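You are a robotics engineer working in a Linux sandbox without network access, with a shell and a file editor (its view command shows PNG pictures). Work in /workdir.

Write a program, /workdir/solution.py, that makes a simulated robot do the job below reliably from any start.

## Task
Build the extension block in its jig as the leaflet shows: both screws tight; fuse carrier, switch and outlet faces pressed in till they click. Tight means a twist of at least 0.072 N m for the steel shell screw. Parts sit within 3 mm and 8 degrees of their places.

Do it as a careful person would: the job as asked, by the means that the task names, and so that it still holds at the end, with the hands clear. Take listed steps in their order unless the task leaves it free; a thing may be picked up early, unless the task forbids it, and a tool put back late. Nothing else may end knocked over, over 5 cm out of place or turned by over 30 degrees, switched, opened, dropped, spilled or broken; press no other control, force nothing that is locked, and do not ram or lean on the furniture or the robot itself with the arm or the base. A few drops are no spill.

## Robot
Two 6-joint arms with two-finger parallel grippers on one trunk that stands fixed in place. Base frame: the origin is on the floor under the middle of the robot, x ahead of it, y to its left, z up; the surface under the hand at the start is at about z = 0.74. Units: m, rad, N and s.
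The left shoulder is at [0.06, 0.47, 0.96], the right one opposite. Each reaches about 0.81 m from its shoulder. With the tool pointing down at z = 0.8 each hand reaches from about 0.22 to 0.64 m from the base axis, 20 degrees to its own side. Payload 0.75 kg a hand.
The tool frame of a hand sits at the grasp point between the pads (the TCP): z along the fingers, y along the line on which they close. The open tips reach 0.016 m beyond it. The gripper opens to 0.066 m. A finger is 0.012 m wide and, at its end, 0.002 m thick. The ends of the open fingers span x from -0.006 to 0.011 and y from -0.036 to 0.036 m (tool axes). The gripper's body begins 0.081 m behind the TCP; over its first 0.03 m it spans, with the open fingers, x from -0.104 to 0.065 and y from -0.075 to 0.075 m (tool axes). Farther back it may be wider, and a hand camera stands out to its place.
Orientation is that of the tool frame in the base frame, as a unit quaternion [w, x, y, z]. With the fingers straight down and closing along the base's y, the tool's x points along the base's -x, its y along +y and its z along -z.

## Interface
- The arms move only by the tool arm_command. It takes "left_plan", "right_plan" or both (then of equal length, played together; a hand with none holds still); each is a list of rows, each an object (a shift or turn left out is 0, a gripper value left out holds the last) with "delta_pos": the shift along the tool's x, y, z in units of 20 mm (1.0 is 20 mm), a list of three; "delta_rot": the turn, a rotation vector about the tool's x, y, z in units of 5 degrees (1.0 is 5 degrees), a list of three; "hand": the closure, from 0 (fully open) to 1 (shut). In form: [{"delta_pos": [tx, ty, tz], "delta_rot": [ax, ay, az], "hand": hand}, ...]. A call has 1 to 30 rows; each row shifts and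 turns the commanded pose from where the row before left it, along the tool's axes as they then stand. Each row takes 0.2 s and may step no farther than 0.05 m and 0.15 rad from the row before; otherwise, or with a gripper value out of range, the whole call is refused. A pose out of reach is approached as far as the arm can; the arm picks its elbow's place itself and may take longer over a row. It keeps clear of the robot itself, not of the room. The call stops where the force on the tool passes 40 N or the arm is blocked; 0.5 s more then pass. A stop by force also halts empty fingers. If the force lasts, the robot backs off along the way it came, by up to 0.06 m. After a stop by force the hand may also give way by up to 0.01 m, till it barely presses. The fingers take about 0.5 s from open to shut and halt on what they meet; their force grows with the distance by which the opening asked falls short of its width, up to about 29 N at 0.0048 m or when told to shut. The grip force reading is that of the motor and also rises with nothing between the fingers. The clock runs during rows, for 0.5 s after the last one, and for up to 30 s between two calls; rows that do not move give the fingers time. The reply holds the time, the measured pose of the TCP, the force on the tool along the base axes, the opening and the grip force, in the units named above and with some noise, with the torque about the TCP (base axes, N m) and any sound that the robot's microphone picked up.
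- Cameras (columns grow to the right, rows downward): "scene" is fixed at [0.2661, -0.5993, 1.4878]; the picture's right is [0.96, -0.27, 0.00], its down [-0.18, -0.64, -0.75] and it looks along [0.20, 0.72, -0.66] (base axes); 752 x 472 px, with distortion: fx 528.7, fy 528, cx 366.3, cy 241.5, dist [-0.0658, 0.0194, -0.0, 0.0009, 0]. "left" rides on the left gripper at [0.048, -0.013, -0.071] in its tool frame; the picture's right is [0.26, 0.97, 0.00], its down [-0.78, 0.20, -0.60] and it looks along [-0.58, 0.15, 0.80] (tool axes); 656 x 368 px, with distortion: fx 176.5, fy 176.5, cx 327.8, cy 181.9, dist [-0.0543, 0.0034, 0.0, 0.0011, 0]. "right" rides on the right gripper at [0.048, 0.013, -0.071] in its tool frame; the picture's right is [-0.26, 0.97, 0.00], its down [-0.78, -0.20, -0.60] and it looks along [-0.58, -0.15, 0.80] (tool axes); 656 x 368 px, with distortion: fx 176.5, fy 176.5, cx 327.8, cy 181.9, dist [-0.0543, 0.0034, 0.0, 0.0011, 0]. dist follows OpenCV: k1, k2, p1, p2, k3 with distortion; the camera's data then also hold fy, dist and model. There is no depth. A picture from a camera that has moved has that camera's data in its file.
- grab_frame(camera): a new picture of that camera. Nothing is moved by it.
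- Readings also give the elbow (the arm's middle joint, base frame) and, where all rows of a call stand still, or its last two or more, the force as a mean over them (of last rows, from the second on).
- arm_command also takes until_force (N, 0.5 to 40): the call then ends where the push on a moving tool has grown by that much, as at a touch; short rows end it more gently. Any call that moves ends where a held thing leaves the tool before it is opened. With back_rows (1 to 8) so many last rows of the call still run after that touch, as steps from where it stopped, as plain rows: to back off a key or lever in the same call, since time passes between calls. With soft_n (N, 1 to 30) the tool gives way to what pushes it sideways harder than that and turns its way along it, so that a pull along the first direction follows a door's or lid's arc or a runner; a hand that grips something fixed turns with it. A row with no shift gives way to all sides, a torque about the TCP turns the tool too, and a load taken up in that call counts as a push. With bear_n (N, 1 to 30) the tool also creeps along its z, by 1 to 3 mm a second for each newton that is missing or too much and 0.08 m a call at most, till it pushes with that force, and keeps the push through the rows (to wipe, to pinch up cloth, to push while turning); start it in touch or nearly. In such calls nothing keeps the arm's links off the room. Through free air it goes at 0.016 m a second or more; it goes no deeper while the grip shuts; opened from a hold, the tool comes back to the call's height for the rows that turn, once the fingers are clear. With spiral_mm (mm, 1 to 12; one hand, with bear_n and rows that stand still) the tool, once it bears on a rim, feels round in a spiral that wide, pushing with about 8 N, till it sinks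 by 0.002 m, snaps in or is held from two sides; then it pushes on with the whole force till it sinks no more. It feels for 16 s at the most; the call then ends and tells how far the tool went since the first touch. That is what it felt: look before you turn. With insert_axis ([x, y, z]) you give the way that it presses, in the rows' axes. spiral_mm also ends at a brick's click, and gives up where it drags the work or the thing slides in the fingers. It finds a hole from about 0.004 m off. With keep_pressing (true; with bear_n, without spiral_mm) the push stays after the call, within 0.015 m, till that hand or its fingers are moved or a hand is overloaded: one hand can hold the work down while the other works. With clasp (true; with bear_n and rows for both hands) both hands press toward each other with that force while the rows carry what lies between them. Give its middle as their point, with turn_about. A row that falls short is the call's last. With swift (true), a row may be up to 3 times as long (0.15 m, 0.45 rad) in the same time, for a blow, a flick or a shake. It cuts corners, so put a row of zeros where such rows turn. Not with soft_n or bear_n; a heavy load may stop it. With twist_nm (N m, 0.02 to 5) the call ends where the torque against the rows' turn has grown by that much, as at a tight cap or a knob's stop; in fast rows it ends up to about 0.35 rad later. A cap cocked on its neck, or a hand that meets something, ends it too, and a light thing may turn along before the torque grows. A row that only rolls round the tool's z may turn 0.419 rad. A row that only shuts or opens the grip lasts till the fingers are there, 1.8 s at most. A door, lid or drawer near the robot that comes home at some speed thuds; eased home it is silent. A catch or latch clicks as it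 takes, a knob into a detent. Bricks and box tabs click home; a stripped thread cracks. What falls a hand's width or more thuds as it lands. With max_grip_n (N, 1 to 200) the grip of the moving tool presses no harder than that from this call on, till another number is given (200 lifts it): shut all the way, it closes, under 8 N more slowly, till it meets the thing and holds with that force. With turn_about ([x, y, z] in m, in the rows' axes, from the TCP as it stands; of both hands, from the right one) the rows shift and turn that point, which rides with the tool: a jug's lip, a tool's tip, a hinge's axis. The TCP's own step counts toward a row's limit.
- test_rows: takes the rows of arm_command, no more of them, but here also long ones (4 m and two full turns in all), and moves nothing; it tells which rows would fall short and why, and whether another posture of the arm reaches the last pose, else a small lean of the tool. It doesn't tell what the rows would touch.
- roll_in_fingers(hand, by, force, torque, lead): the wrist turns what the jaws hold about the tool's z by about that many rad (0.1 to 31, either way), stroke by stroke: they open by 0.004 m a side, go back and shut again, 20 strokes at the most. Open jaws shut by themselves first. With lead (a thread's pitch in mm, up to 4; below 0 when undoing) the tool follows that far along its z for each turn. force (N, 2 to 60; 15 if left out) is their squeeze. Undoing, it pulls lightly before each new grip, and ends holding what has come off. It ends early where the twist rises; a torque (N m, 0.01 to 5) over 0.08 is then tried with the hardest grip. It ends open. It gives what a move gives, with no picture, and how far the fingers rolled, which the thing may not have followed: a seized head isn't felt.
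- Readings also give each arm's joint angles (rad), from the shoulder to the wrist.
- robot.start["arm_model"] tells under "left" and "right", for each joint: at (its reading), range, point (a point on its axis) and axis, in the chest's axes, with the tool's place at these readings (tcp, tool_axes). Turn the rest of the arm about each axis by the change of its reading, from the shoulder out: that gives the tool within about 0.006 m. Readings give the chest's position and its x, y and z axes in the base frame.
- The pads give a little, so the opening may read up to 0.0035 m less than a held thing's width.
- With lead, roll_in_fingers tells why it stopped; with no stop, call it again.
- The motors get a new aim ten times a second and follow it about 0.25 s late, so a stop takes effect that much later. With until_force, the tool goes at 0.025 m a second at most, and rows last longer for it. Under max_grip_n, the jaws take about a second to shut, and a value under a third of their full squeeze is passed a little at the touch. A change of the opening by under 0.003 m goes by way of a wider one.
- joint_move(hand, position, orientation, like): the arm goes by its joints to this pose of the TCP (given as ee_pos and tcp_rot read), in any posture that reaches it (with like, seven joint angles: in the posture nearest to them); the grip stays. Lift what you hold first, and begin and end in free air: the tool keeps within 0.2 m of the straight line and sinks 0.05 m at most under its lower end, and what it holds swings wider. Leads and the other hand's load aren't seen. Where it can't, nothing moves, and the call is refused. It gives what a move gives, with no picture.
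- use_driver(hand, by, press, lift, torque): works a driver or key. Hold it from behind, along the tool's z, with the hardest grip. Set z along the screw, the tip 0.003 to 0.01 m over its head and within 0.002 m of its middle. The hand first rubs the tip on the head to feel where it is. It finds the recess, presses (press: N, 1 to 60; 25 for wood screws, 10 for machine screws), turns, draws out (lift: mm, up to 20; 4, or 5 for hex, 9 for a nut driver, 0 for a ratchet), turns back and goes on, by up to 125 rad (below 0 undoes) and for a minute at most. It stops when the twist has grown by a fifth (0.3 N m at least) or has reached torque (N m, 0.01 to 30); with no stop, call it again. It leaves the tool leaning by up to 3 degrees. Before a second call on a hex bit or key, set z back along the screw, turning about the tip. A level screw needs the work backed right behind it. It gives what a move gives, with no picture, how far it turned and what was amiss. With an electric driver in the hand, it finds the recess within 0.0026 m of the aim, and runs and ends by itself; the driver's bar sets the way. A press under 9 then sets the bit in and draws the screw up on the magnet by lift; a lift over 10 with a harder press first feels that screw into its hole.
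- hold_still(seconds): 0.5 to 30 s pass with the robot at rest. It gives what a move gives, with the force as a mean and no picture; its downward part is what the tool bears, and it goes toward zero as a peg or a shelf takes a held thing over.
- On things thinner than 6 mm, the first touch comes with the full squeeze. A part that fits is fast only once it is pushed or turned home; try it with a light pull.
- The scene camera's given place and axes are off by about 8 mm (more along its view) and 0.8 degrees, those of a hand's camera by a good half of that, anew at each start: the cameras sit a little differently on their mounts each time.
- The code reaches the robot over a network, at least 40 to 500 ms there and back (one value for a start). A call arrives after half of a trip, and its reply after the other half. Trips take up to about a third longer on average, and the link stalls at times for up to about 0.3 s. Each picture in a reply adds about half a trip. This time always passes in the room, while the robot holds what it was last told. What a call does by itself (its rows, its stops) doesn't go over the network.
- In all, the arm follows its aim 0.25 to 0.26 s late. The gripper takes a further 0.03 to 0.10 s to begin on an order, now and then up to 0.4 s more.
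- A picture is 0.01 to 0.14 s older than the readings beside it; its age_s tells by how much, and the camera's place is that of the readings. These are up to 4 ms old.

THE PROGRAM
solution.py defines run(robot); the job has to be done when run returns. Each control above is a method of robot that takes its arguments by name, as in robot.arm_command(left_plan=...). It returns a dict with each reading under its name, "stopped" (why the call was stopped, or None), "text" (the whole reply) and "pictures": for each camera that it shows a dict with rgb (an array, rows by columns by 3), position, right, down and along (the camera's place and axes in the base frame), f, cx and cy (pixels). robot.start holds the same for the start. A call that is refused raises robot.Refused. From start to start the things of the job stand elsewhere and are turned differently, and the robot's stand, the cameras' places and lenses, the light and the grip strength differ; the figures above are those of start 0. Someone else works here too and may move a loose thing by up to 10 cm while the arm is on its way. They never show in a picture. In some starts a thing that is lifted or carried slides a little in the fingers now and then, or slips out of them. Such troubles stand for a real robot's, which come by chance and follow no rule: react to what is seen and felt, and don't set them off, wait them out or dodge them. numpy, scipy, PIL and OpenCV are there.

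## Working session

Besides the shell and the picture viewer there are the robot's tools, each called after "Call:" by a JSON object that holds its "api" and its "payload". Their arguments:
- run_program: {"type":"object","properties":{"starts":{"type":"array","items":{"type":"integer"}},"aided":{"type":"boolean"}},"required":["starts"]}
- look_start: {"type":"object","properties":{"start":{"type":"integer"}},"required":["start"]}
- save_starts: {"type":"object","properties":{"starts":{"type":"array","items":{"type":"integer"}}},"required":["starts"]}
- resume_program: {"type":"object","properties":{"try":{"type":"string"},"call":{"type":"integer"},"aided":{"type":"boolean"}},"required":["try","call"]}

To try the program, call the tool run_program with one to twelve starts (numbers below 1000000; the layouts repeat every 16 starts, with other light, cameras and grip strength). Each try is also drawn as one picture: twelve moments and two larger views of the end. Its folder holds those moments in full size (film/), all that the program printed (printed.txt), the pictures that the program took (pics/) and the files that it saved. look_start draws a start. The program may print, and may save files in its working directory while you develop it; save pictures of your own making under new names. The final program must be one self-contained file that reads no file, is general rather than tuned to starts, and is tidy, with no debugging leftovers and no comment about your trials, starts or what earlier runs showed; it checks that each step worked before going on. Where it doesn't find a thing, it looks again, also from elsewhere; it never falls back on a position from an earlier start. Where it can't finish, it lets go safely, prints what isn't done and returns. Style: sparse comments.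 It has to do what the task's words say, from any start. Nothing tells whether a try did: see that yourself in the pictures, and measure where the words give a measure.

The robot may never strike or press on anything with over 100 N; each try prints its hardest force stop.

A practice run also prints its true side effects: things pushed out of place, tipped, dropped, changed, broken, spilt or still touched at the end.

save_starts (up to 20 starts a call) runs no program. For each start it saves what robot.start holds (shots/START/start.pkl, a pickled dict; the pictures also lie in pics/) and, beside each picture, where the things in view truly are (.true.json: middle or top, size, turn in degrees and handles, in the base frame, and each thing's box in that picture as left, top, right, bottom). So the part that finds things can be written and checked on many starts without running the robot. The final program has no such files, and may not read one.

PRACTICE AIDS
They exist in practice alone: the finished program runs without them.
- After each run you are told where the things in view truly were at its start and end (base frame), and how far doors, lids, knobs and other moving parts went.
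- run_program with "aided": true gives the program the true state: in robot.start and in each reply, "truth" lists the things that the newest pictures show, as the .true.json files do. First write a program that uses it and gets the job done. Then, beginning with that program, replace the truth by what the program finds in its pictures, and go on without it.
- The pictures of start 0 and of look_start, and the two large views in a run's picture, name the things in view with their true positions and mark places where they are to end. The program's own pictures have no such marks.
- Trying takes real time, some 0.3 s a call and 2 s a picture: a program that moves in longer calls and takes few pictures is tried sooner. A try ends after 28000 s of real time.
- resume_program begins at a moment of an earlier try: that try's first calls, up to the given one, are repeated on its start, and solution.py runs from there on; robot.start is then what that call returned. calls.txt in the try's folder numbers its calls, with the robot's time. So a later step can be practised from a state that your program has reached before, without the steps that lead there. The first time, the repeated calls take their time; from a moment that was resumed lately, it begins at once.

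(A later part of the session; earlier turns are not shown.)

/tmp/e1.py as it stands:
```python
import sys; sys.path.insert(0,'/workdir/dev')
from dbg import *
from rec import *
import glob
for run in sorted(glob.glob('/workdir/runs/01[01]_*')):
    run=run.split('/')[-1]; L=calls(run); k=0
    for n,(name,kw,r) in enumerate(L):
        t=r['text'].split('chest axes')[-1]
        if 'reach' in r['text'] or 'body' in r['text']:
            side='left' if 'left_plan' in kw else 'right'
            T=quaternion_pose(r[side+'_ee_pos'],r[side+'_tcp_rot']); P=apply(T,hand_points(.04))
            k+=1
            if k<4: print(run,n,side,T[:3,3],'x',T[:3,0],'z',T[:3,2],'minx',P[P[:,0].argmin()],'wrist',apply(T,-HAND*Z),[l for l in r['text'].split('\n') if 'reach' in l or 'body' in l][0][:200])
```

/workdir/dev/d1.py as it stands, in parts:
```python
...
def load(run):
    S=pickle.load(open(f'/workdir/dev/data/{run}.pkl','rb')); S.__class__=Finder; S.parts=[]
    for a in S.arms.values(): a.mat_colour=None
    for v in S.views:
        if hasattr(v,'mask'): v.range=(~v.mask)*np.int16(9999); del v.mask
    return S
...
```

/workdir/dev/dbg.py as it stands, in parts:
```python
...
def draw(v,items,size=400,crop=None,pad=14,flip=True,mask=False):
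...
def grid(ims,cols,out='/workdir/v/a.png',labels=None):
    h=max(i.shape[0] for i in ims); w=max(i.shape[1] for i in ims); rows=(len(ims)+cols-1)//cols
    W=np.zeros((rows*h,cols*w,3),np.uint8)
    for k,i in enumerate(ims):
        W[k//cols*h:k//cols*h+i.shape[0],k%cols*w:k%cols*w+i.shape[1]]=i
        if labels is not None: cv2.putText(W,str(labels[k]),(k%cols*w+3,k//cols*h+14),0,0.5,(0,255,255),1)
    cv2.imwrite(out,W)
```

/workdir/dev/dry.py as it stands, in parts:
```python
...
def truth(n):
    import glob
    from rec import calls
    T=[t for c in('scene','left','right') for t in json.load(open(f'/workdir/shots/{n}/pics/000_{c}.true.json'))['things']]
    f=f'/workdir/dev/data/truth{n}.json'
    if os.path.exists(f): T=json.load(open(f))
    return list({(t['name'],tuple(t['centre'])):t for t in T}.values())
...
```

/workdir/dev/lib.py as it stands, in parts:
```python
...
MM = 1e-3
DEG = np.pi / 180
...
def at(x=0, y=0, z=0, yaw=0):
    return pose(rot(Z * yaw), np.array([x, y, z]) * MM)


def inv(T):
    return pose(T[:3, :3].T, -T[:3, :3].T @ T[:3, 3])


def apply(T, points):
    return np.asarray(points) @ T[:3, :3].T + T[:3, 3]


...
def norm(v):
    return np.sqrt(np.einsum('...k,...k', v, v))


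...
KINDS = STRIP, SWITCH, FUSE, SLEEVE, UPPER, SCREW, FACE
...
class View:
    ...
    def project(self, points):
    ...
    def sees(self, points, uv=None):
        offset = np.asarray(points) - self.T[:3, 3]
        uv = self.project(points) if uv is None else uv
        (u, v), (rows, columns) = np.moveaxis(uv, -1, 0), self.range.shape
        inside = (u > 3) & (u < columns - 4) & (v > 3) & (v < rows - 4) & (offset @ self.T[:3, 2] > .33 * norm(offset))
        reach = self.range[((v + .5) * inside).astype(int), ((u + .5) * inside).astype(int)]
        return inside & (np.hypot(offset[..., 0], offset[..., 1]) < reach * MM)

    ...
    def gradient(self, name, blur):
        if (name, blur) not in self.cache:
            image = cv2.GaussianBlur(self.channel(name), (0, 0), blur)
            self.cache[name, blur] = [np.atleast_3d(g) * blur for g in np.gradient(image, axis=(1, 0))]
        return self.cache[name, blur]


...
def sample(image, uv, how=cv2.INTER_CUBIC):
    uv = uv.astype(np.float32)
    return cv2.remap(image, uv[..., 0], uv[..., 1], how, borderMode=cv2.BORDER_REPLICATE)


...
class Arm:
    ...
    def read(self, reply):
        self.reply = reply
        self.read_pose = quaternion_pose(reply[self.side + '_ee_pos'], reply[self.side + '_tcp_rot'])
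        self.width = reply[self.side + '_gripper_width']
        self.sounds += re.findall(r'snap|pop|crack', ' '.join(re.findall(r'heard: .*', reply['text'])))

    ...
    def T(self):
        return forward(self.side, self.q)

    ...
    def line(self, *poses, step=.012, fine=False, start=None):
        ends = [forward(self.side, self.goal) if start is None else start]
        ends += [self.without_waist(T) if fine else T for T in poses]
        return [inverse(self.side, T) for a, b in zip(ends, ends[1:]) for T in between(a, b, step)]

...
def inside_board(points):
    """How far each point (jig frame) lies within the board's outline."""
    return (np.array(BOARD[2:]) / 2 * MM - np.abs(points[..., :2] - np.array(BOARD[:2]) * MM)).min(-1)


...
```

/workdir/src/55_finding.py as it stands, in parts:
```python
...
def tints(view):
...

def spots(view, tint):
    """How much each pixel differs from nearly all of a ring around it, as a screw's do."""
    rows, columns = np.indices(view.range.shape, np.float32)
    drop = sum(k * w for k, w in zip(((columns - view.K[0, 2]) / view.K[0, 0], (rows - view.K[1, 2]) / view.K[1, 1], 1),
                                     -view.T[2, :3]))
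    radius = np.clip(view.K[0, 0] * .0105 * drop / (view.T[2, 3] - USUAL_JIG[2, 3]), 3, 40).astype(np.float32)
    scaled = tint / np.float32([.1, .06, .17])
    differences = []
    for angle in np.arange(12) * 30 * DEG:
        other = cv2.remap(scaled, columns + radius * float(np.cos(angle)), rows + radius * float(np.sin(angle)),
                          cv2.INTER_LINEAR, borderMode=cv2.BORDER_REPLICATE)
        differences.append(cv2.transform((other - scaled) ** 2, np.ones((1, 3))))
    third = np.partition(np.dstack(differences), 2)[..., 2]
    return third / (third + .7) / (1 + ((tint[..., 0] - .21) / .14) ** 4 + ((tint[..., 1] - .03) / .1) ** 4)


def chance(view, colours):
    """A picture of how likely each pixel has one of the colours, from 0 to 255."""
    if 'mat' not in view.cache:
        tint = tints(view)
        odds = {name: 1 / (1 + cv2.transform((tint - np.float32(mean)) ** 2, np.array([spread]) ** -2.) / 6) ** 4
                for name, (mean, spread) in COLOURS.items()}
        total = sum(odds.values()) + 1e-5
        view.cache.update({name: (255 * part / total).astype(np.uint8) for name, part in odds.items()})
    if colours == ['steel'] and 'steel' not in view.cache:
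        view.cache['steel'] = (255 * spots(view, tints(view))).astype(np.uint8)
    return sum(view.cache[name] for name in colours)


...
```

```bash
cd /workdir/dev; cat e1.py c2.py cs.py d1.py build.py dry.py aid.py; ls; ls data
```

```text
from d1 import *
import lib
def corners(tint,sig,s0):
    gy,gx=np.gradient(tint[...,2]); a,b,c=(cv2.GaussianBlur(p,(0,0),sig) for p in(gx*gx,gx*gy,gy*gy))
    s=np.maximum((a+c)/2-np.sqrt(((a-c)/2)**2+b*b),0); return s/(s+s0**2)
def neutral(tint): return 1/(1+((tint[...,0]-.22)/.1)**4+((tint[...,1]-.03)/.08)**4)
def glint(tint):
    L=cv2.GaussianBlur(tint[...,2],(0,0),.8); gy,gx=np.gradient(L); gyy,gyx=np.gradient(gy); gxx=np.gradient(gx,axis=1)
    s=np.maximum(np.abs(gxx+gyy)/2-np.sqrt(((gxx-gyy)/2)**2+gyx**2),0); s=cv2.GaussianBlur(s*s,(0,0),2); return s/(s+.006**2)
F={'old':lambda v,t:spots(v,t),'cor':lambda v,t:corners(t,2,.02)*neutral(t),'cor3':lambda v,t:corners(t,1.5,.03)*neutral(t),'gl':lambda v,t:glint(t)*neutral(t),'mix':lambda v,t:corners(t,2,.015)*spots(v,t),'mixg':lambda v,t:glint(t)*spots(v,t)}
if __name__=='__main__':
  for run in sys.argv[1:]:
    S=load(run); others=[Part(KN[n],T) for n,T in S.true if n!='screw']; true=[apply(T,[0,0,.017 if T[2,2]>.9 else .012]) for n,T in S.true if n=='screw']
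    xs,ys=(np.arange(lo+12,hi-12,2) for lo,hi in AREA); ground=apply(S.home,np.stack([*np.meshgrid(xs,ys),np.zeros((len(ys),len(xs)))],-1)*MM); ground[...,2]-=.012*(inside_board(apply(inv(S.jig),ground))<0)
    views=S.screened(SCREW,S.views,others); T=[tints(v) for v in views]; walls=Obstacles([b for b in S.furniture() if b.name in('leaflet','neighbour')]); out=[]
    for name,f in F.items():
        for v,t in zip(views,T): v.cache.update(mat=0,steel=(255*f(v,t)).astype(np.uint8))
        sc=np.max([peaks(SCREW,presence(SCREW,views,ground+Z*h),.002) for h in(.004,.017)],0); got={}; false=[]
        for i in range(40):
            p=np.unravel_index(sc.argmax(),sc.shape); s=sc[p]; sc[norm(ground-ground[p])<.014]=0; d=[norm((ground[p]-c)[:2]) for c in true]
            if min(d)<.012: got.setdefault(np.argmin(d),(s,len(false)))
            elif min(d)>.025 and walls.distances(ground[p][None]+.01*Z).min()>0: false.append((s,(apply(inv(S.jig),ground[p])[:2]*1e3).round().astype(int)))
        w=min([got.get(k,(0,99)) for k in range(2)]); out.append(f'{name} {w[0]:.2f}/{false[0][0]:.2f} r{w[1]}'+(f' {false[0][1]}' if name=='gl' else ''))
    print(run[2:].replace('_start','_'),' | '.join(out),flush=True)
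from cs import *
only=sys.argv[1:]; last=None; rng=np.random.default_rng(1)
for run,n,T,J,others,cs in SET:
    k=KN[n]
    if not any(o in n for o in only): continue
    if run!=last: mats(run); last=run
    F=Finder.__new__(Finder); F.jig=F.home=J; c=apply(T,k.middle); vs=sorted(views(run,cs),key=lambda v:norm(v.T[:3,3]-c))[:12]; out=[]
    for i in range(0,len(vs)-2,3):
        f=F.identify(k,F.screened(k,vs[i:i+3],[Part(KN[m],U) for m,U in others]),c+rng.normal(size=3)*.002)
        if not f: out.append('none'); continue
        e=err(k,f.T,T); out.append(f'{f.worth:.2f}(s{f.score:.2f} c{f.colour:.2f})'+(f'!!{e[0]:.0f}mm,{e[1]:.0f}d' if e[0]>2.5 or e[1]>8 else ''))
    print(run[9:],n[-6:],round(np.arccos(min(1,T[2,2]))/DEG),*out,flush=True)
from show import *
from d1 import KN,err
SET=pickle.load(open('data/close.set','rb'))
def views(run,cs):
    if run not in LOGS: LOGS.clear()
    vs=[getview(run,c)[0] for c in cs]
    for v in vs: v.arm=Record(mat_colour=MATS.get((run,v.side))); v.cache={}
    return vs
MATS={}
def mats(run):
    from d1 import load
    S=load(run)
    for v in S.views: tints(v); MATS[run,v.arm.side]=v.arm.mat_colour
from dbg import *
KN={k.name:k for k in KINDS}
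def load(run):
    S=pickle.load(open(f'/workdir/dev/data/{run}.pkl','rb')); S.__class__=Finder; S.parts=[]
    for a in S.arms.values(): a.mat_colour=None
    for v in S.views:
        if hasattr(v,'mask'): v.range=(~v.mask)*np.int16(9999); del v.mask
    return S
def err(k,T,U):
    if k is SCREW: a=np.arccos(np.clip(T[:3,2]@U[:3,2],-1,1))
    else: a=min(norm(gap(T@t,U)[3:]) for t in k.twins)
    return norm(apply(T,k.middle)-apply(U,k.middle))*1e3,a/DEG
if __name__=='__main__':
  only=[a for a in sys.argv[1:] if a[0]!='0']
  for run in [a for a in sys.argv[1:] if a[0]=='0']:
    S=load(run); t0=time.process_time(); out=[]
    for k in FACE,FUSE,SWITCH,STRIP,UPPER,SLEEVE,SCREW:
        if only and not any(o in k.name for o in only): S.parts+=[Part(k,T) for n,T in S.true if n==k.name]; continue
        n=len(k.seats); F=S.detect(k,S.views,S.parts,n); S.parts+=[Part(k,f.T) for f in F[:n]]; o=[]
        for i,f in enumerate(F[:n+1]):
            e=min(err(k,f.T,T) for nm,T in S.true if nm==k.name); bad=(e[0]>3 or e[1]>9)!=(i>=n)
            o.append(('|' if i==n else '')+f"{f.worth:.2f}"+(f"!!({e[0]:.0f}mm {e[1]:.0f}d s{f.score:.2f} c{f.colour:.2f} {(apply(inv(S.jig)@f.T,k.middle)*1e3).round().astype(int).tolist()})" if bad else ''))
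        out.append(k.name.split()[-1][:4]+' '+' '.join(o)+(' MISSING' if len(F)<n else ''))
    print(run[2:],f'{time.process_time()-t0:.0f}s','; '.join(out),flush=True)
import glob,sys
src=''.join(open(f).read() for f in sorted(glob.glob('/workdir/src/[0-9]*.py')))
open('/workdir/dev/lib.py','w').write(src.rstrip()+'\n')
if len(sys.argv)>1:
    extra='' if sys.argv[1]=='final' else '\n\n'+open(f'/workdir/dev/{sys.argv[1]}.py').read().replace('#AID',open('/workdir/dev/aid.py').read()).replace('from lib import *','')
    open('/workdir/solution.py','w').write(src.rstrip()+'\n'+extra)
import os; os.environ['OMP_NUM_THREADS']='1'
import sys; sys.path.insert(0,'/workdir'); sys.path.insert(0,'/workdir/dev')
import traceback, solution, pickle, json, numpy as np
from solution import *
from scipy.spatial.transform import Rotation as Ro
NM={'grey cord sleeve':SLEEVE,'upper block shell':UPPER,'brass contact strip':STRIP,'blue fuse carrier':FUSE,'black mains switch':SWITCH,'steel shell screw':SCREW,'pink outlet face':FACE}
def truth(n):
    import glob
    from rec import calls
    T=[t for c in('scene','left','right') for t in json.load(open(f'/workdir/shots/{n}/pics/000_{c}.true.json'))['things']]
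    f=f'/workdir/dev/data/truth{n}.json'
    if os.path.exists(f): T=json.load(open(f))
    return list({(t['name'],tuple(t['centre'])):t for t in T}.values())
def frame_local(name):
    f=sys._getframe(1)
    while f and name not in f.f_locals: f=f.f_back
    return f and f.f_locals[name]
class Fake:
    Refused=KeyError
    def __init__(s,n):
        s.start=pickle.load(open(f'/workdir/shots/{n}/start.pkl','rb')); s.t=0; s.n=0; s.p=0; s.start['truth']=truth(n)
        s.T={h:quaternion_pose(s.start[h+'_ee_pos'],s.start[h+'_tcp_rot']) for h in SHOULDER}; s.w={h:.066 for h in SHOULDER}
        s.M={h:inv(s.T[h])@camera_pose(s.start['pictures'][h]) for h in SHOULDER}; s.S=None
    def reply(s,text='',raw=None):
        r=dict(s.start,pictures={},stopped=None,time=s.t,text='chest axes'+text); s.n+=1
        for h,T in s.T.items():
            if s.S and h!=raw: a=s.S.arms[h]; T=forward(h,inverse(h,T)-a.friction(a.goal)-a.lag)
            r[h+'_ee_pos']=T[:3,3].tolist(); r[h+'_tcp_rot']=np.roll(Ro.from_matrix(T[:3,:3]).as_quat(),1).tolist(); r[h+'_gripper_width']=s.w[h]
        return r
    def arm_command(s,**k):
        for h in SHOULDER:
            for r in k.get(h+'_plan',[]):
                assert norm(r['delta_pos'])*.02<=.05 and norm(r['delta_rot'])*5*DEG<=.15
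                s.T[h]=s.T[h]@pose(rot(np.array(r['delta_rot'])*5*DEG),np.array(r['delta_pos'])*.02); s.t+=.2
                if 'hand' in r: s.w[h]=.066*(1-r['hand'])
                if r.get('hand')==1 and sys._getframe(1).f_code.co_name: s.w[h]=getattr(frame_local('plan'),'width',0)-.001
        s.t+=.5; return s.reply('\nheard: snap' if any(f.name in('press','push','press_home') for f in traceback.extract_stack()) else '')
    def grab_frame(s,camera):
        r=s.reply(); s.p+=1; p=dict(s.start['pictures'][camera])
        if camera!='scene': C=quaternion_pose(r[camera+'_ee_pos'],r[camera+'_tcp_rot'])@s.M[camera]; p.update(position=C[:3,3].tolist(),right=C[:3,0].tolist(),down=C[:3,1].tolist(),along=C[:3,2].tolist())
        r['pictures']={camera:p}; return r
    def joint_move(s,hand,position,orientation,like=None): s.T[hand]=quaternion_pose(position,orientation); return s.reply(raw=hand)
    def hold_still(s,seconds): return s.reply()
    def roll_in_fingers(s,**k): return s.reply('\nthe twist at the wrist rose')
def fake_scan(S):
    f.S=S; T=f.start['truth']; t=([t for t in T if t['name']=='extension block work board']+[dict(centre=[.505,.045],yaw=-90)])[0]
    S.jig=S.home=at(t['centre'][0]*1e3,t['centre'][1]*1e3,752,t['yaw']*DEG)@at(0,45)
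    for a in S.arms.values():
        a.view(); S.go(a,inverse(a.side,PARKED[a.side]))
        for _ in S.tour_half(a): S.views.append(a.look())
def fake_detect(S,kind,views,others,count,*a):
    out=[]
    for t in f.start['truth']:
        if NM.get(t['name']) is kind:
            R=rot(Z*t['yaw']*DEG)@rot((Y if kind is SCREW else X)*t['tilt']*DEG); out.append(Record(T=pose(R,t['centre']-R@kind.middle),worth=1.1 if t['tilt']<3 else .9,flat=True,score=.7,colour=.5))
    return out
def fake_identify(S,kind,views,spot,loose=False):
    p=min([p for p in S.parts if p.kind is kind],key=lambda p:norm(p.centre-spot)); return Record(T=p.T,worth=1,flat=True,score=.7,colour=.5)
real_fit=solution.fit
def fake_fit(shapes,T,*a,**k): r=real_fit(shapes,T,*a,**k); r.T=T; r.score=.75; return r
if __name__=='__main__':
    Survey.scan=fake_scan; Finder.detect=fake_detect; Finder.identify=fake_identify; solution.fit=fake_fit; solution.find_mat=lambda v:Record(T=f.S.jig,score=.7); solution.agreement=lambda *a:(.5,.5); Handling.check_hold=lambda *a:None
    solution.edge_match=lambda shape,T,views,shifts,*a:-norm(shifts)
    if hasattr(solution,'Lab') and hasattr(solution.Lab,'tz'): solution.Lab.tz=lambda s,arm:(0,0)
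    if hasattr(solution,'dry_patch'): solution.dry_patch()
    os.chdir("/tmp"); f=Fake(int(sys.argv[1]))
    if hasattr(solution,"resumed"):
        real=solution.resumed
        def resumed(robot,cls,first,state):
            d=pickle.load(open(state,"rb")); f.T={h:v["read_pose"] for h,v in d["arms"].items()}; f.S=real(robot,cls,first,state); return f.S
        solution.resumed=resumed
    solution.run(f); print('time',f.t,'calls',f.n,'pics',f.p)
import sys,time,pickle,traceback,os; sys.path.insert(0,'/workdir/dev')
np.set_printoptions(precision=3,suppress=True,linewidth=250)
NAMES={'grey cord sleeve':SLEEVE,'upper block shell':UPPER,'brass contact strip':STRIP,'blue fuse carrier':FUSE,'black mains switch':SWITCH,'steel shell screw':SCREW,'pink outlet face':FACE}
DEV=Record(f=None,robot=None,n=0,S=None)
def short(x):
    if isinstance(x,(float,np.floating)): return round(float(x),2)
    if isinstance(x,(tuple,list)): return type(x)(short(y) for y in x)
    return x
def note(*a):
    if DEV.f is None: DEV.f=open('log.txt','w')
    print(f'[{getattr(DEV.robot,"n",0)} {getattr(DEV.robot,"now",0):.0f}s c{time.process_time():.0f}]',*[short(x) for x in a],file=DEV.f,flush=True)
def picture(v,items,tag):
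    os.makedirs('dbg',exist_ok=True); w=copy.copy(v); w.cache={}; w.arm=None; w.rgb=None; w.range=None; w.mask=cv2.imencode('.png',(v.range==0).astype(np.uint8))[1]; w.side=v.arm.side; w.call=v.call=getattr(v,'call',DEV.robot.last)
    w.jig=DEV.S.jig; w.held=v.arm.part and (v.arm.part.kind.name,v.arm.part.grip); w.parts=[(p.kind.name,p.T,p.seat is not None) for p in DEV.S.parts]
    names={id(k.shape):n for n,k in NAMES.items()}; names.update({id(LOWER):'lower',id(CLOSED):'closed',id(MAT_SHAPE):'mat'})
    pickle.dump((vars(w),[(names.get(id(s)),T) for s,T in items]),open(f'dbg/{w.call:04d}_{tag}.pkl','wb'))
def start_id(robot):
    return min(range(16),key=lambda s:norm(np.array(pickle.load(open(f'/workdir/shots/{s}/start.pkl','rb'))['left_ee_pos'])-robot.start['left_ee_pos']))
NOBODY=dict(centre=[0,0,0],tilt=-1,yaw=0,foot_top_z=[0,0],name='')
class Truth:
    def __init__(s,robot): s.r=robot; s.start=robot.start; s.Refused=robot.Refused; s.things=[]; s.n=0; s.now=0; s.last=0; s.add(robot.start); DEV.robot=s
    def __reduce__(s): return (str,('robot',))
    def add(s,r):
        new=r.get('truth') or []; s.now=r.get('time',s.now); s.new=new
        s.things=[t for t in s.things if not any(n['name']==t['name'] and (norm(np.subtract(n['centre'],t['centre']))<.02 or not any(w in t['name'] for w in('face','screw','strip','eye'))) for n in new)]+list(new)
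    def __getattr__(s,name):
        if name.startswith('__'): raise AttributeError(name)
        def call(**kw):
            r=getattr(s.r,name)(**kw); s.n+=1; s.add(r)
            if name=='grab_frame': s.last=s.n
            tail=r['text'].split('chest axes')[-1].split('\n')[1:] if name!='grab_frame' else []
            if r.get('stopped') or tail: note('   >>',name,r.get('stopped') or '',' '.join(tail)[:400])
            return r
        return call
    def get(s,name): return [t for t in s.things if name in t['name']]
    def jig(s):
        t=s.get('lower block shell')
        return at(t[0]['centre'][0]*1e3,t[0]['centre'][1]*1e3,752,t[0]['yaw']*DEG) if t else DEV.S.jig
    def true(s,kind,T):
        c=apply(s.jig()@inv(DEV.S.jig)@T,kind.middle)
        return min([t for t in s.new if NAMES.get(t['name']) is kind] or [t for t in s.things if NAMES.get(t['name']) is kind] or [NOBODY],key=lambda t:norm(t['centre']-c))
    def err(s,kind,T):
        t=s.true(kind,T); U=s.jig()@inv(DEV.S.jig)@T
        if t is NOBODY: return ''
        return f"err {((apply(U,kind.middle)-t['centre'])*1e3).round(0)} tilt {np.arccos(np.clip(T[2,2],-1,1))/DEG:.0f}/{t['tilt']} yaw {yaw_of(U)/DEG:.0f}/{t['yaw']}"
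    def rel(s,part):
        "true place of a part relative to the lower shell"
        t=s.true(part.kind,part.T); J=s.jig()
        return f"true {(apply(inv(J),t['centre'])*1e3).round(0)} yaw {t['yaw']-yaw_of(J)/DEG:.0f} tilt {t['tilt']} z {[round((z-.752)*1e3) for z in t['foot_top_z']]}"
def checkpoint(S,tag):
    os.makedirs('state',exist_ok=True)
    d=dict(jig=S.jig,home=S.home,parts=[(p.kind.name,p.T,p.seat,p.grip) for p in S.parts],
           arms={h:{**{k:v for k,v in vars(a).items() if k not in('robot','reply','masks','part')},'part':a.part and S.parts.index(a.part)} for h,a in S.arms.items()})
    pickle.dump(d,open(f'state/{DEV.robot.n}.pkl','wb')); note('CHECKPOINT',tag)
def restore(S,path):
    d=pickle.load(open(path,'rb')); S.jig,S.home=d['jig'],d['home']; S.parts=[]
    for n,T,seat,grip in d['parts']:
        k=[k for k in KINDS if k.name==n][0]; p=Part(k,T); p.T=T; p.grip=grip; p.seat=None if seat is None else min(k.seats,key=lambda s:norm((s-seat)[:3,3])); S.parts.append(p)
    for h,v in d['arms'].items():
        a=S.arms[h]; vars(a).update(v); a.part=None if v['part'] is None else S.parts[v['part']]; a.masks={}; a.view()
def resumed(robot,cls,first,state):
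    from rec import Rec
    robot=Truth(Rec(robot)); robot.start=pickle.load(open(f'/workdir/shots/{first}/start.pkl','rb')); S=DEV.S=cls(robot); restore(S,state)
    r=robot.hold_still(seconds=.5)
    for a in S.arms.values(): a.read(r)
    return S
def f4(w): return (w*[1e3,1e3,1e3,1/DEG]).round(1).tolist()
def tz(F):
    "true foot height over the rim, centre height error, tilt, true xy from seat"
    k=F.kind; T=F.arm.T@inv(F.part.grip); t=DEV.robot.true(k,T); rim=inv(DEV.S.jig)@F.rim
    c=apply(inv(DEV.robot.jig()@rim),t['centre'])-k.middle
    return f"true z {(t['foot_top_z'][0]-.752-rim[2,3])*1e3:.0f} c {(c*1e3).round(0).astype(int).tolist()} t {t['tilt']}"
C25.pkl
S7_0.pkl
S7_11.pkl
S7_2.pkl
S7_3.pkl
S7_7.pkl
S7_9.pkl
S8_0.pkl
S8_11.pkl
S8_2.pkl
S8_3.pkl
S8_9.pkl
V1.pkl
V_005_start13.pkl
V_005_start14.pkl
V_005_start2.pkl
V_006_start9.pkl
__pycache__
a1.py
a2.py
a3.py
a4.py
a5.py
a6.py
a7.py
a8.py
a9.py
aid.py
aimlog.py
ba.py
build.py
c1.py
c2.py
c3.py
cam.py
cl.py
crop.py
cs.py
d1.py
d2.py
d4.py
d5.py
d6.py
d7.py
d8.py
data
dbg.py
dry.py
e1.py
exp1.py
exp10.py
exp2.py
exp3.py
exp4.py
exp5.py
exp6.py
exp7.py
exp8.py
exp9.py
f1.py
f2.py
f3.py
f4.py
fitlib.py
g1.py
g2.py
g3.py
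h1.py
h2.py
h3.py
h4.py
h5.py
h6.py
h7.py
h8.py
j1.py
j2.py
k1.py
k2.py
k3.py
k4.py
k5.py
k6.py
k7.py
kin.py
lay.py
lib.py
m1.py
m2.py
m3.py
m4.py
m5.py
m6.py
mkclose.py
mkdata.py
models.py
mont.py
o1.txt
o2.txt
qlog.py
rec.py
s1.py
show.py
t1.py
t2.py
t3.py
t4.out
t4.py
v1.py
z.py
zz.py
007_start0.pkl
007_start11.pkl
007_start2.pkl
007_start3.pkl
007_start7.pkl
007_start9.pkl
008_start0.pkl
008_start1.pkl
008_start10.pkl
008_start11.pkl
008_start2.pkl
008_start3.pkl
008_start5.pkl
008_start9.pkl
009_start1.pkl
009_start10.pkl
009_start3.pkl
009_start5.pkl
010_start14.pkl
010_start2.pkl
010_start4.pkl
010_start5.pkl
011_start12.pkl
011_start13.pkl
011_start15.pkl
011_start2.pkl
011_start5.pkl
011_start6.pkl
011_start8.pkl
close.set
truth0.json
truth1.json
truth10.json
truth11.json
truth12.json
truth13.json
truth14.json
truth15.json
truth2.json
truth3.json
truth4.json
truth5.json
truth6.json
truth7.json
truth8.json
truth9.json
```

```bash
cd /workdir; python3 - <<'E'
import re
p='src/55_finding.py'; s=open(p).read()
a=s.index('def spots('); b=s.index('def chance(')
s=s[:a]+'''def speckle(tint):
    """How much each pixel's surroundings are colourless and vary in every direction, as a screw's do."""
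    gy, gx = np.gradient(tint[..., 2])
    a, b, c = (cv2.GaussianBlur(product, (0, 0), 1.5) for product in (gx * gx, gx * gy, gy * gy))
    least = np.maximum((a + c) / 2 - np.hypot((a - c) / 2, b), 0)
    return least / (least + .03 ** 2) / (1 + ((tint[..., 0] - .22) / .1) ** 4 + ((tint[..., 1] - .03) / .08) ** 4)


'''+s[b:]
s=s.replace("spots(view, tints(view))","speckle(tints(view))")
open(p,'w').write(s)
E
cd dev; python3 build.py; export OMP_NUM_THREADS=1; R=$(ls data | grep start | sed 's/.pkl//' | grep -v -E '007_start(2|3|9|0)|009_start(5|10|1)|010_start(2|5)'); echo $R; (time python3 d1.py $R screw > o1.txt) 2>&1 | grep real & python3 c2.py screw > o2.txt; wait; cat o1.txt o2.txt
```

```text
007_start11 007_start7 008_start0 008_start1 008_start10 008_start11 008_start2 008_start3 008_start5 008_start9 009_start3 010_start14 010_start4 011_start12 011_start13 011_start15 011_start2 011_start5 011_start6 011_start8
real	1m38.513s
7_start11 5s scre 0.99 0.98
7_start7 7s scre 1.03 0.79 |0.55
8_start0 7s scre 0.92 0.68 |0.50
8_start1 6s scre 0.89 0.86 |0.62
8_start10 4s scre 0.92 0.86 |0.59
8_start11 4s scre 0.99 0.94 |0.45
8_start2 5s scre 0.70 0.70 |0.55
8_start3 5s scre 0.91 0.85 |0.57
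8_start5 5s scre 0.91 0.85 |0.70
8_start9 4s scre 1.00 0.67!!(464mm 81d s0.46 c0.24 [-243, -152, 3]) |0.54
9_start3 5s scre 0.91 0.86 |0.60
0_start14 4s scre 1.03 0.93 |0.53
0_start4 4s scre 1.01 0.79 |0.51
1_start12 5s scre 0.70!!(2mm 16d s0.39 c0.41 [271, 56, -2]) 0.65 |0.58
1_start13 4s scre 0.80 0.55!!(371mm 81d s0.34 c0.24 [-245, -153, 3]) |0.53
1_start15 5s scre 1.07 0.78 |0.52
1_start2 4s scre 0.69!!(2mm 18d s0.33 c0.49 [-92, -174, -4]) 0.68!!(3mm 25d s0.32 c0.49 [-93, -174, -3]) |0.49
1_start5 4s scre 0.92 0.78 |0.60
1_start6 4s scre 0.97 0.83 |0.53
1_start8 4s scre 1.07 0.76!!(3mm 0d s0.38 c0.46 [269, 6, 10]) |0.55
2 screw 0 0.77(s0.31 c0.58) 0.76(s0.31 c0.61)!!0mm,8d 0.79(s0.36 c0.53) 0.62(s0.24 c0.46)
2 screw 0 0.72(s0.37 c0.48)!!3mm,19d
5 screw 0 0.67(s0.25 c0.52) 0.83(s0.38 c0.54) 0.88(s0.40 c0.61) 0.91(s0.42 c0.62)
5 screw 0 0.80(s0.38 c0.56)!!2mm,11d 0.91(s0.43 c0.60) 0.70(s0.33 c0.45) 0.98(s0.46 c0.65)
6 screw 0 1.00(s0.48 c0.66) 1.02(s0.49 c0.67)
6 screw 0 0.92(s0.48 c0.54) 0.92(s0.47 c0.61)!!7mm,39d 0.86(s0.43 c0.52) 0.84(s0.41 c0.53)
8 screw 0 0.95(s0.49 c0.58)
8 screw 0 1.05(s0.52 c0.68)
12 screw 0 0.79(s0.37 c0.58)!!4mm,31d 0.93(s0.50 c0.59)!!3mm,26d 0.99(s0.53 c0.64)!!4mm,27d 0.88(s0.43 c0.60)!!4mm,20d
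12 screw 0 0.81(s0.36 c0.61)!!2mm,16d 0.92(s0.39 c0.68) 0.97(s0.48 c0.67) 0.86(s0.37 c0.62)
13 screw 0 0.75(s0.40 c0.47) 0.70(s0.35 c0.41) 0.68(s0.31 c0.44)
15 screw 0 1.02(s0.48 c0.68)
```

```bash
cd /workdir/dev; python3 lay.py 2>&1 | cut -c1-330; cat dbg.py show.py c3.py | head -80
```

```text
0 [0.55, 0.045] -90.0 slv(-110,-72) LID(9,-161 y188) fuse(-12,-58) sw(288,36 t90) scr(181,-194) scr(168,-65) face(-279,-121 t44) face(-153,-181 t23) face(-292,107) 2
1 [0.55, 0.045] -90.0 slv(227,62) LID(0,-107 y0) fuse(81,49) sw(127,60) scr(144,-208) scr(285,-43) face(-284,-75 t10) face(86,-237) face(-25,-237) 2
2 [0.55, 0.045] -90.0 slv(81,-218) LID(94,-106 y2) fuse(149,7) sw(-66,65) scr(-90,-173) scr(269,75) face(26,-241) face(4,72) face(-111,-93) 2
3 [0.6, -0.055] -90.0 slv(137,75) LID(0,-107 y0) fuse(61,-186 t90) sw(288,67 t90) scr(246,-70) scr(215,-143) face(-169,-247) face(-172,-93) face(-37,-225) 2
4 [0.55, -0.005] -90.0 slv(117,-167) LID(0,-107 y0) fuse(284,30) sw(131,69) scr(32,-154) scr(191,-76) face(-255,133) face(-92,-189) face(-161,-157) 2
5 [0.55, 0.045] -90.0 slv(-103,64) LID(0,-107 y0) fuse(159,-149) sw(189,53) scr(2,-211) scr(-16,-178) face(-268,166) face(122,-200) face(-113,-227) 2
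6 [0.55, 0.045] -90.0 slv(285,-10) LID(-37,-162 y81) fuse(234,-14) sw(263,-210 t90) scr(174,-59) scr(-120,-191) face(-277,-51 t26) face(-251,-153) face(50,-209) 2
7 [0.55, -0.005] -90.0 slv(73,66) LID(6,-154 y-34) fuse(246,-66) sw(144,-137) scr(216,-196) scr(162,-76) face(-237,-81) face(-277,86 t23) face(-94,68) 2
8 [0.55, 0.045] -90.0 slv(116,-74) LID(1,-155 y108) fuse(-108,-83) sw(164,-202 t90) scr(266,4) scr(250,43) face(-191,-121) face(-225,-236) face(-258,140) 2
9 [0.55, 0.045] -90.0 slv(229,65) LID(0,-107 y0) fuse(132,-142) sw(12,-189) scr(180,40) scr(273,25 t81) face(-247,-82) face(-116,-222) face(-7,-240) 2
10 [0.55, 0.045] -90.0 slv(-39,-69) LID(-154,-210 t12 y172) fuse(239,114) sw(81,-116) scr(104,-51) scr(-41,-113) face(-147,84 t43) face(-286,-121 t22) face(10,-176 t36) 2
11 [0.55, 0.045] -90.0 slv(264,102 t90) LID(-82,-213 t7 y-16) fuse(109,-154) sw(151,-201) scr(-80,-125) scr(213,75) face(-263,-139 t8) face(89,-246) face(-120,-77) 2
12 [0.55, 0.045] -90.0 slv(144,71) LID(0,-150 y225) fuse(176,-203) sw(286,-10 t90) scr(270,54) scr(244,53) face(-280,-97 t30) face(-145,-199) face(-221,-175 t31) 2
13 [0.55, 0.045] -90.0 slv(222,-43) LID(0,-107 y0) fuse(230,-187 t90) sw(260,39) scr(122,-207) scr(293,57) face(-58,64) face(-83,-185 t23) face(-191,-257) 2
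14 [0.55, 0.045] -90.0 slv(153,-210) LID(0,-107 y0) fuse(152,-130) sw(96,-201) scr(55,-54) scr(242,-27) face(-153,-96) face(-16,71) face(18,-216) 2
15 [0.55, 0.045] -90.0 slv(261,-15) LID(-169,-161 y-17) fuse(-29,-106) sw(161,-148) scr(187,18) scr(276,59) face(-283,-51) face(-23,-262) face(142,-223) 2
import os; os.environ.setdefault('OMP_NUM_THREADS','1')
from lib import *
import pickle, json, glob, time, sys
np.set_printoptions(precision=3,suppress=True,linewidth=200)
def shot(s): return pickle.load(open(f'/workdir/shots/{s}/start.pkl','rb'))
def draw(v,items,size=400,crop=None,pad=14,flip=True,mask=False):
    pts=[]
    for M,T in items:
        e=M.edges(T,v)
        if len(e.points): pts.append((v.project(apply(T,e.points-e.spans*.22)),v.project(apply(T,e.points+e.spans*.22))))
    h,w=v.rgb.shape[:2]
    if crop is None:
        if pts: a=np.vstack([q[0] for q in pts]); crop=[int(max(0,a[:,0].min()-pad)),int(max(0,a[:,1].min()-pad)),int(min(w,a[:,0].max()+pad)),int(min(h,a[:,1].max()+pad))]
        else: crop=[0,0,w,h]
    im=v.rgb[...,::-1].copy()
    if mask: im[cv2.morphologyEx((v.range==0).astype(np.uint8),cv2.MORPH_GRADIENT,np.ones((2,2),np.uint8))>0]=(255,0,255)
    im=im[crop[1]:crop[3],crop[0]:crop[2]]; sc=size/max(im.shape[:2])
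    im=(255*np.clip(im/np.percentile(im,99.7),0,1)**0.8).astype(np.uint8)
    im=cv2.resize(im,None,fx=sc,fy=sc,interpolation=cv2.INTER_CUBIC)
    for k,(A,B) in enumerate(pts):
        for a,b in zip(A,B):
            f=lambda u:tuple((((u-crop[:2]+.5)*sc-.5)*16).round().astype(int).tolist())
            cv2.line(im,f(a),f(b),[(0,0,255),(0,255,0),(255,128,0),(0,255,255),(255,0,255)][k%5],1,cv2.LINE_AA,4)
    return im[::-1,::-1].copy() if flip else im
def grid(ims,cols,out='/workdir/v/a.png',labels=None):
    h=max(i.shape[0] for i in ims); w=max(i.shape[1] for i in ims); rows=(len(ims)+cols-1)//cols
    W=np.zeros((rows*h,cols*w,3),np.uint8)
    for k,i in enumerate(ims):
        W[k//cols*h:k//cols*h+i.shape[0],k%cols*w:k%cols*w+i.shape[1]]=i
        if labels is not None: cv2.putText(W,str(labels[k]),(k%cols*w+3,k//cols*h+14),0,0.5,(0,255,255),1)
    cv2.imwrite(out,W)
from dbg import *
from rec import *
NAMES={'grey cord sleeve':SLEEVE,'upper block shell':UPPER,'brass contact strip':STRIP,'blue fuse carrier':FUSE,'black mains switch':SWITCH,'steel shell screw':SCREW,'pink outlet face':FACE}
LOGS={}
def getview(run,call):
    if run not in LOGS: LOGS[run]=calls(run)
    fs=sorted(glob.glob(f'/workdir/runs/{run}/dbg/{call:04d}_*.pkl')); d,items=pickle.load(open(fs[0],'rb'))
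    for f in fs[1:]: items+=pickle.load(open(f,'rb'))[1]
    v=View.__new__(View); v.__dict__.update(d); r=unpack(LOGS[run][call][2]); v.rgb=r['pictures'][d['side']]['rgb']; v.range=(cv2.imdecode(d["mask"],0)==0)*np.int16(9999); v.truth=r.get('truth'); v.tag=fs[0].split('_')[-1][:-4]
    return v,[({'lower':LOWER,'closed':CLOSED,'mat':MAT_SHAPE}.get(n) or NAMES[n].shape,T) for n,T in items if n]
if __name__=='__main__':
    ims=[];lab=[]; plain='-p' in sys.argv; full='-f' in sys.argv; args=[a for a in sys.argv[1:] if a[0]!='-']
    for a in args:
        if '_' in a: run=a; continue
        v,items=getview(run,int(a)); ims.append(draw(v,[] if plain else items,size=740 if full else 490,crop=[0,0,656,368] if full else [230,20,430,230] if v.side=='left' else [226,20,426,230],flip=False)); lab.append(f'{a} {v.tag}')
    grid(ims,2 if full else 3,labels=lab)
from cs import *
# args: start,name,index,triple
ims=[];lab=[]
for a in sys.argv[1:]:
    st,name,idx,i=a.split(','); run,n,T,J,others,cs=[e for e in SET if e[0][9:]==st and name in e[1]][int(idx)]; k=KN[n]; mats(run); i=int(i)*3
    F=Finder.__new__(Finder); F.jig=F.home=J; c=apply(T,k.middle); vs=sorted(views(run,cs),key=lambda v:norm(v.T[:3,3]-c))[i:i+3]
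    sv=F.screened(k,vs,[Part(KN[m],U) for m,U in others]); f=F.identify(k,sv,c); g=F.weigh(k,T,True,sv); print(a,f.worth,err(k,f.T,T),'true',g.worth,g.score,g.colour,err(k,g.T,T))
    for v in sv:
        u=v.project(c); r=int(176*(k.size*.6+.005)/norm(v.T[:3,3]-c)); crop=[max(0,int(u[0]-r)),max(0,int(u[1]-r)),int(u[0]+r),int(u[1]+r)]
        w=copy.copy(v); w.rgb=np.dstack([chance(v,k.colours)]*3); w.rgb[v.range<300]=(0,0,90)
        ims+=[draw(v,[(k.shape,T)],220,crop,flip=False),draw(w,[],220,crop,flip=False)]; lab+=[a,'']
grid(ims,6,labels=lab)
```

```bash
cd /workdir/dev; cat > e2.py <<'E'
from d1 import *
S=load(sys.argv[1]); kind=[k for k in KINDS if sys.argv[2] in k.name][0]; ims=[]
for a in sys.argv[3:]:
    c=apply(S.jig,np.array([float(x) for x in a.split(',')])*MM)
    vs=sorted([v for v in S.views if v.sees(c[None])[0]],key=lambda v:norm(v.T[:3,3]-c))[:3]
    for v in vs:
        u=v.project(c); r=int(176*.035/norm(v.T[:3,3]-c)); crop=[max(0,int(u[0]-r)),max(0,int(u[1]-r)),int(u[0]+r),int(u[1]+r)]
        w=copy.copy(v); w.rgb=np.dstack([chance(v,kind.colours)]*3)
        ims+=[draw(v,[],200,crop,flip=False),draw(w,[],200,crop,flip=False)]
grid(ims,6)
E
python3 e2.py 008_start9 screw -243,-152,3 273,25,-8 180,40,10
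```

```text
(no output)
```

View /workdir/v/a.png

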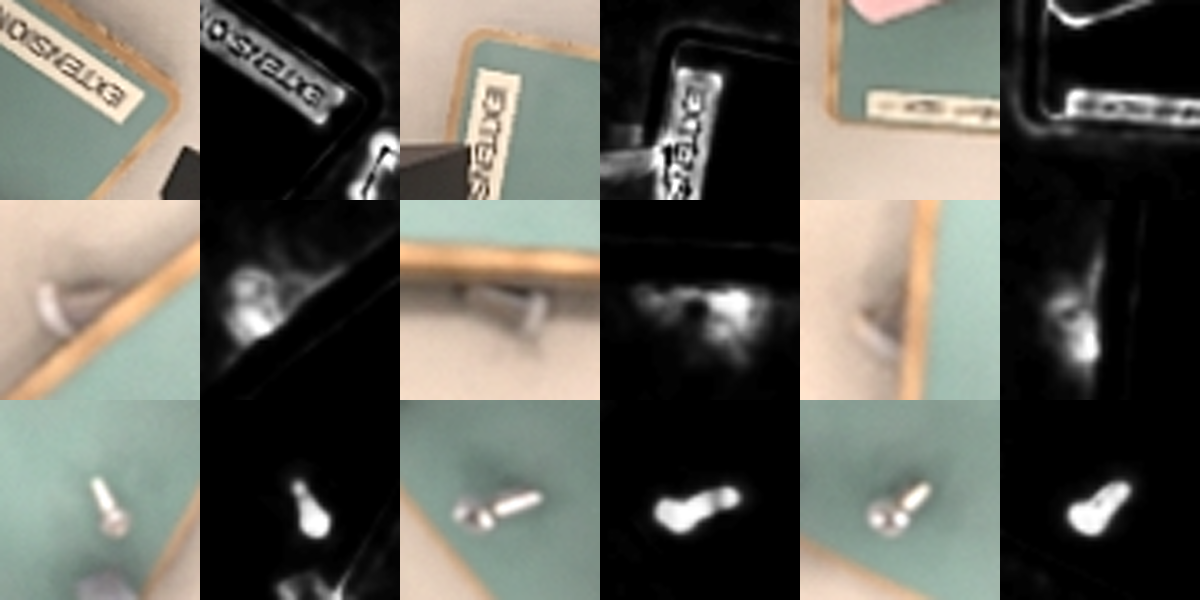

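```bash
cd /workdir/dev; cat > e3.py <<'E'
from d1 import *
ims=[]
for run in sys.argv[1:]:
    S=load(run)
    xs,ys=np.arange(-340,341,.6),np.arange(190,-290,-.6)
    g=np.stack([*np.meshgrid(xs,ys),np.zeros((len(ys),len(xs)))],-1)*MM; g[...,2]-=.012*(inside_board(g)<0); P=apply(S.jig,g); best=np.zeros(g.shape[:2]); im=np.zeros(g.shape,np.uint8)
    for v in S.views:
        uv=v.project(P); off=v.T[:3,3]-P; w=v.sees(P,uv)*off[...,2]/norm(off)**2; c=sample(v.rgb,uv); m=w>best; im[m]=c[m]; best=np.maximum(best,w)
    im=im[...,::-1].copy()
    for x in range(-300,301,50): cv2.line(im,(int((x+340)/.6),0),(int((x+340)/.6),12),(0,0,255)); cv2.putText(im,str(x),(int((x+340)/.6),24),0,.4,(0,0,255))
    for y in range(-250,151,50): cv2.line(im,(0,int((190-y)/.6)),(12,int((190-y)/.6)),(0,0,255)); cv2.putText(im,str(y),(14,int((190-y)/.6)),0,.4,(0,0,255))
    ims.append(im)
grid(ims,1)
E
python3 e3.py 011_start5
```

```text
(no output)
```

View /workdir/v/a.png

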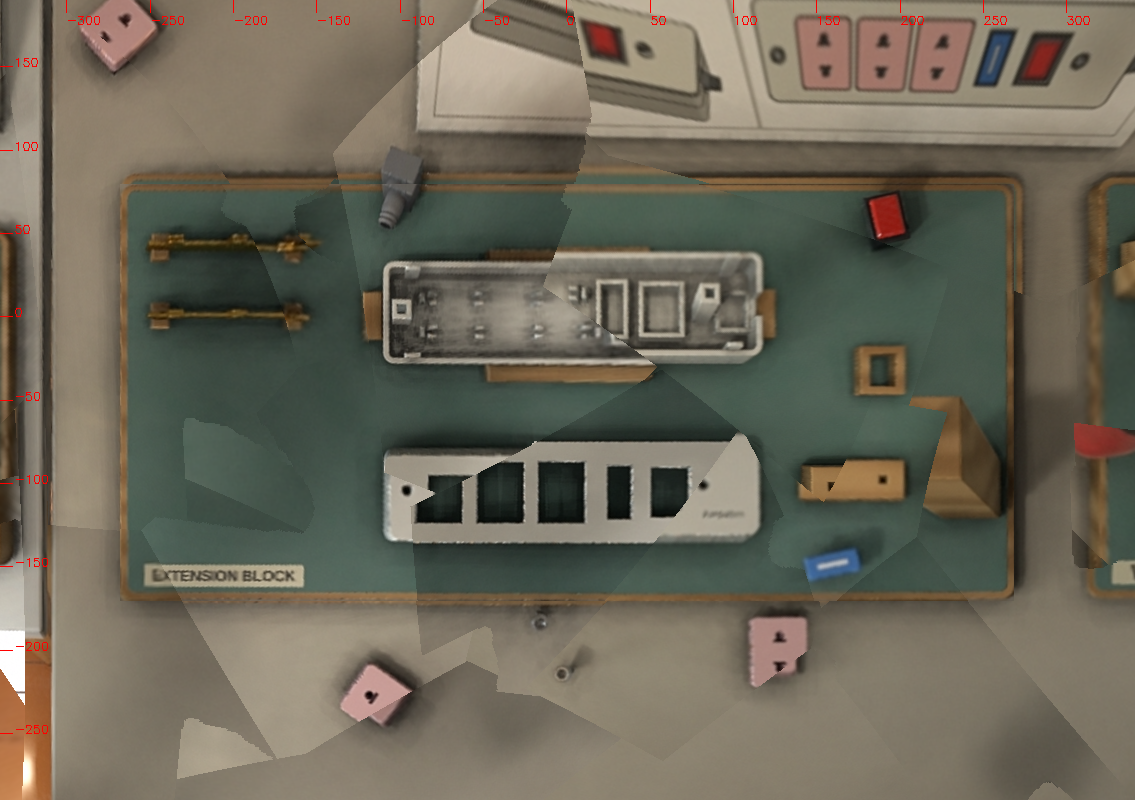

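```bash
cd /workdir/dev; cat > e4.py <<'E'
from dry import *
for n in range(16):
    T=truth(n); b=[t for t in T if t['name']=='extension block work board'][0]; J=at(b['centre'][0]*1e3,b['centre'][1]*1e3,752,b['yaw']*DEG)@at(0,45)
    o=[]
    for t in T:
        if 'leaflet' in t['name'] or ('board' in t['name']) : o.append(f"{t['name'][:14]} {(apply(inv(J),t['centre'])*1e3).round().astype(int).tolist()} {(np.array(t['size'])*1e3).astype(int).tolist() if n==0 else ''}")
    print(n,*sorted(set(o)),sep=' | ')
print(sorted({t['name'] for t in T}))
E
python3 e4.py
```

```text
0 | extension bloc [-2, 232, 121] [420, 193, 265] | extension bloc [0, -45, 23] [536, 250, 70] | night light wo [-550, -50, 7] [440, 200, 38] | wall unit work [580, -45, 23] [536, 250, 70]
1 | extension bloc [0, -45, 23]  | extension bloc [4, 255, 121] 
2 | extension bloc [-43, 246, 121]  | extension bloc [0, -45, 23] 
3 | extension bloc [-28, 225, 121]  | extension bloc [0, -45, 23] 
4 | extension bloc [0, -45, 23]  | extension bloc [26, 211, 121] 
5 | extension bloc [0, -45, 23]  | extension bloc [121, 200, 121] 
6 | extension bloc [0, -45, 23]  | extension bloc [17, 237, 121]  | wall unit leaf [580, 209, 121] 
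7 | extension bloc [0, -45, 23]  | extension bloc [2, 232, 121]  | night light wo [-550, -50, 7] 
8 | extension bloc [0, -45, 23]  | extension bloc [19, 248, 121]  | night light wo [-550, -50, 7] 
9 | extension bloc [-30, 237, 121]  | extension bloc [0, -45, 23] 
10 | extension bloc [-4, 228, 121]  | extension bloc [0, -45, 23] 
11 | extension bloc [0, -45, 23]  | extension bloc [39, 234, 121]  | wall unit work [580, -45, 23] 
12 | extension bloc [0, -45, 23]  | extension bloc [9, 223, 121]  | night light wo [-550, -50, 7]  | wall unit leaf [580, 209, 121]  | wall unit work [580, -45, 23] 
13 | extension bloc [-72, 200, 121]  | extension bloc [0, -45, 23]  | night light le [-550, 204, 121]  | night light wo [-550, -50, 7] 
14 | extension bloc [0, -45, 23]  | extension bloc [35, 231, 121]  | night light wo [-550, -50, 7] 
15 | extension bloc [0, -45, 23]  | extension bloc [109, 211, 121]  | night light wo [-550, -50, 7]  | wall unit work [580, -45, 23] 
['black mains switch', 'black panda ear', 'blue fuse carrier', 'brass contact strip', 'brass frame screw', 'cream switch module', 'cross screwdriver', 'extension block leaflet', 'extension block work board', 'grey cord sleeve', 'grey dimmer module', 'grey module frame', 'lower block shell', 'night light back shell', 'night light work board', 'panda eye', 'pink outlet face', 'pink panda nose', 'steel shell screw', 'upper block shell', 'wall unit case', 'wall unit work board', 'white panda face', 'white socket module']
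```

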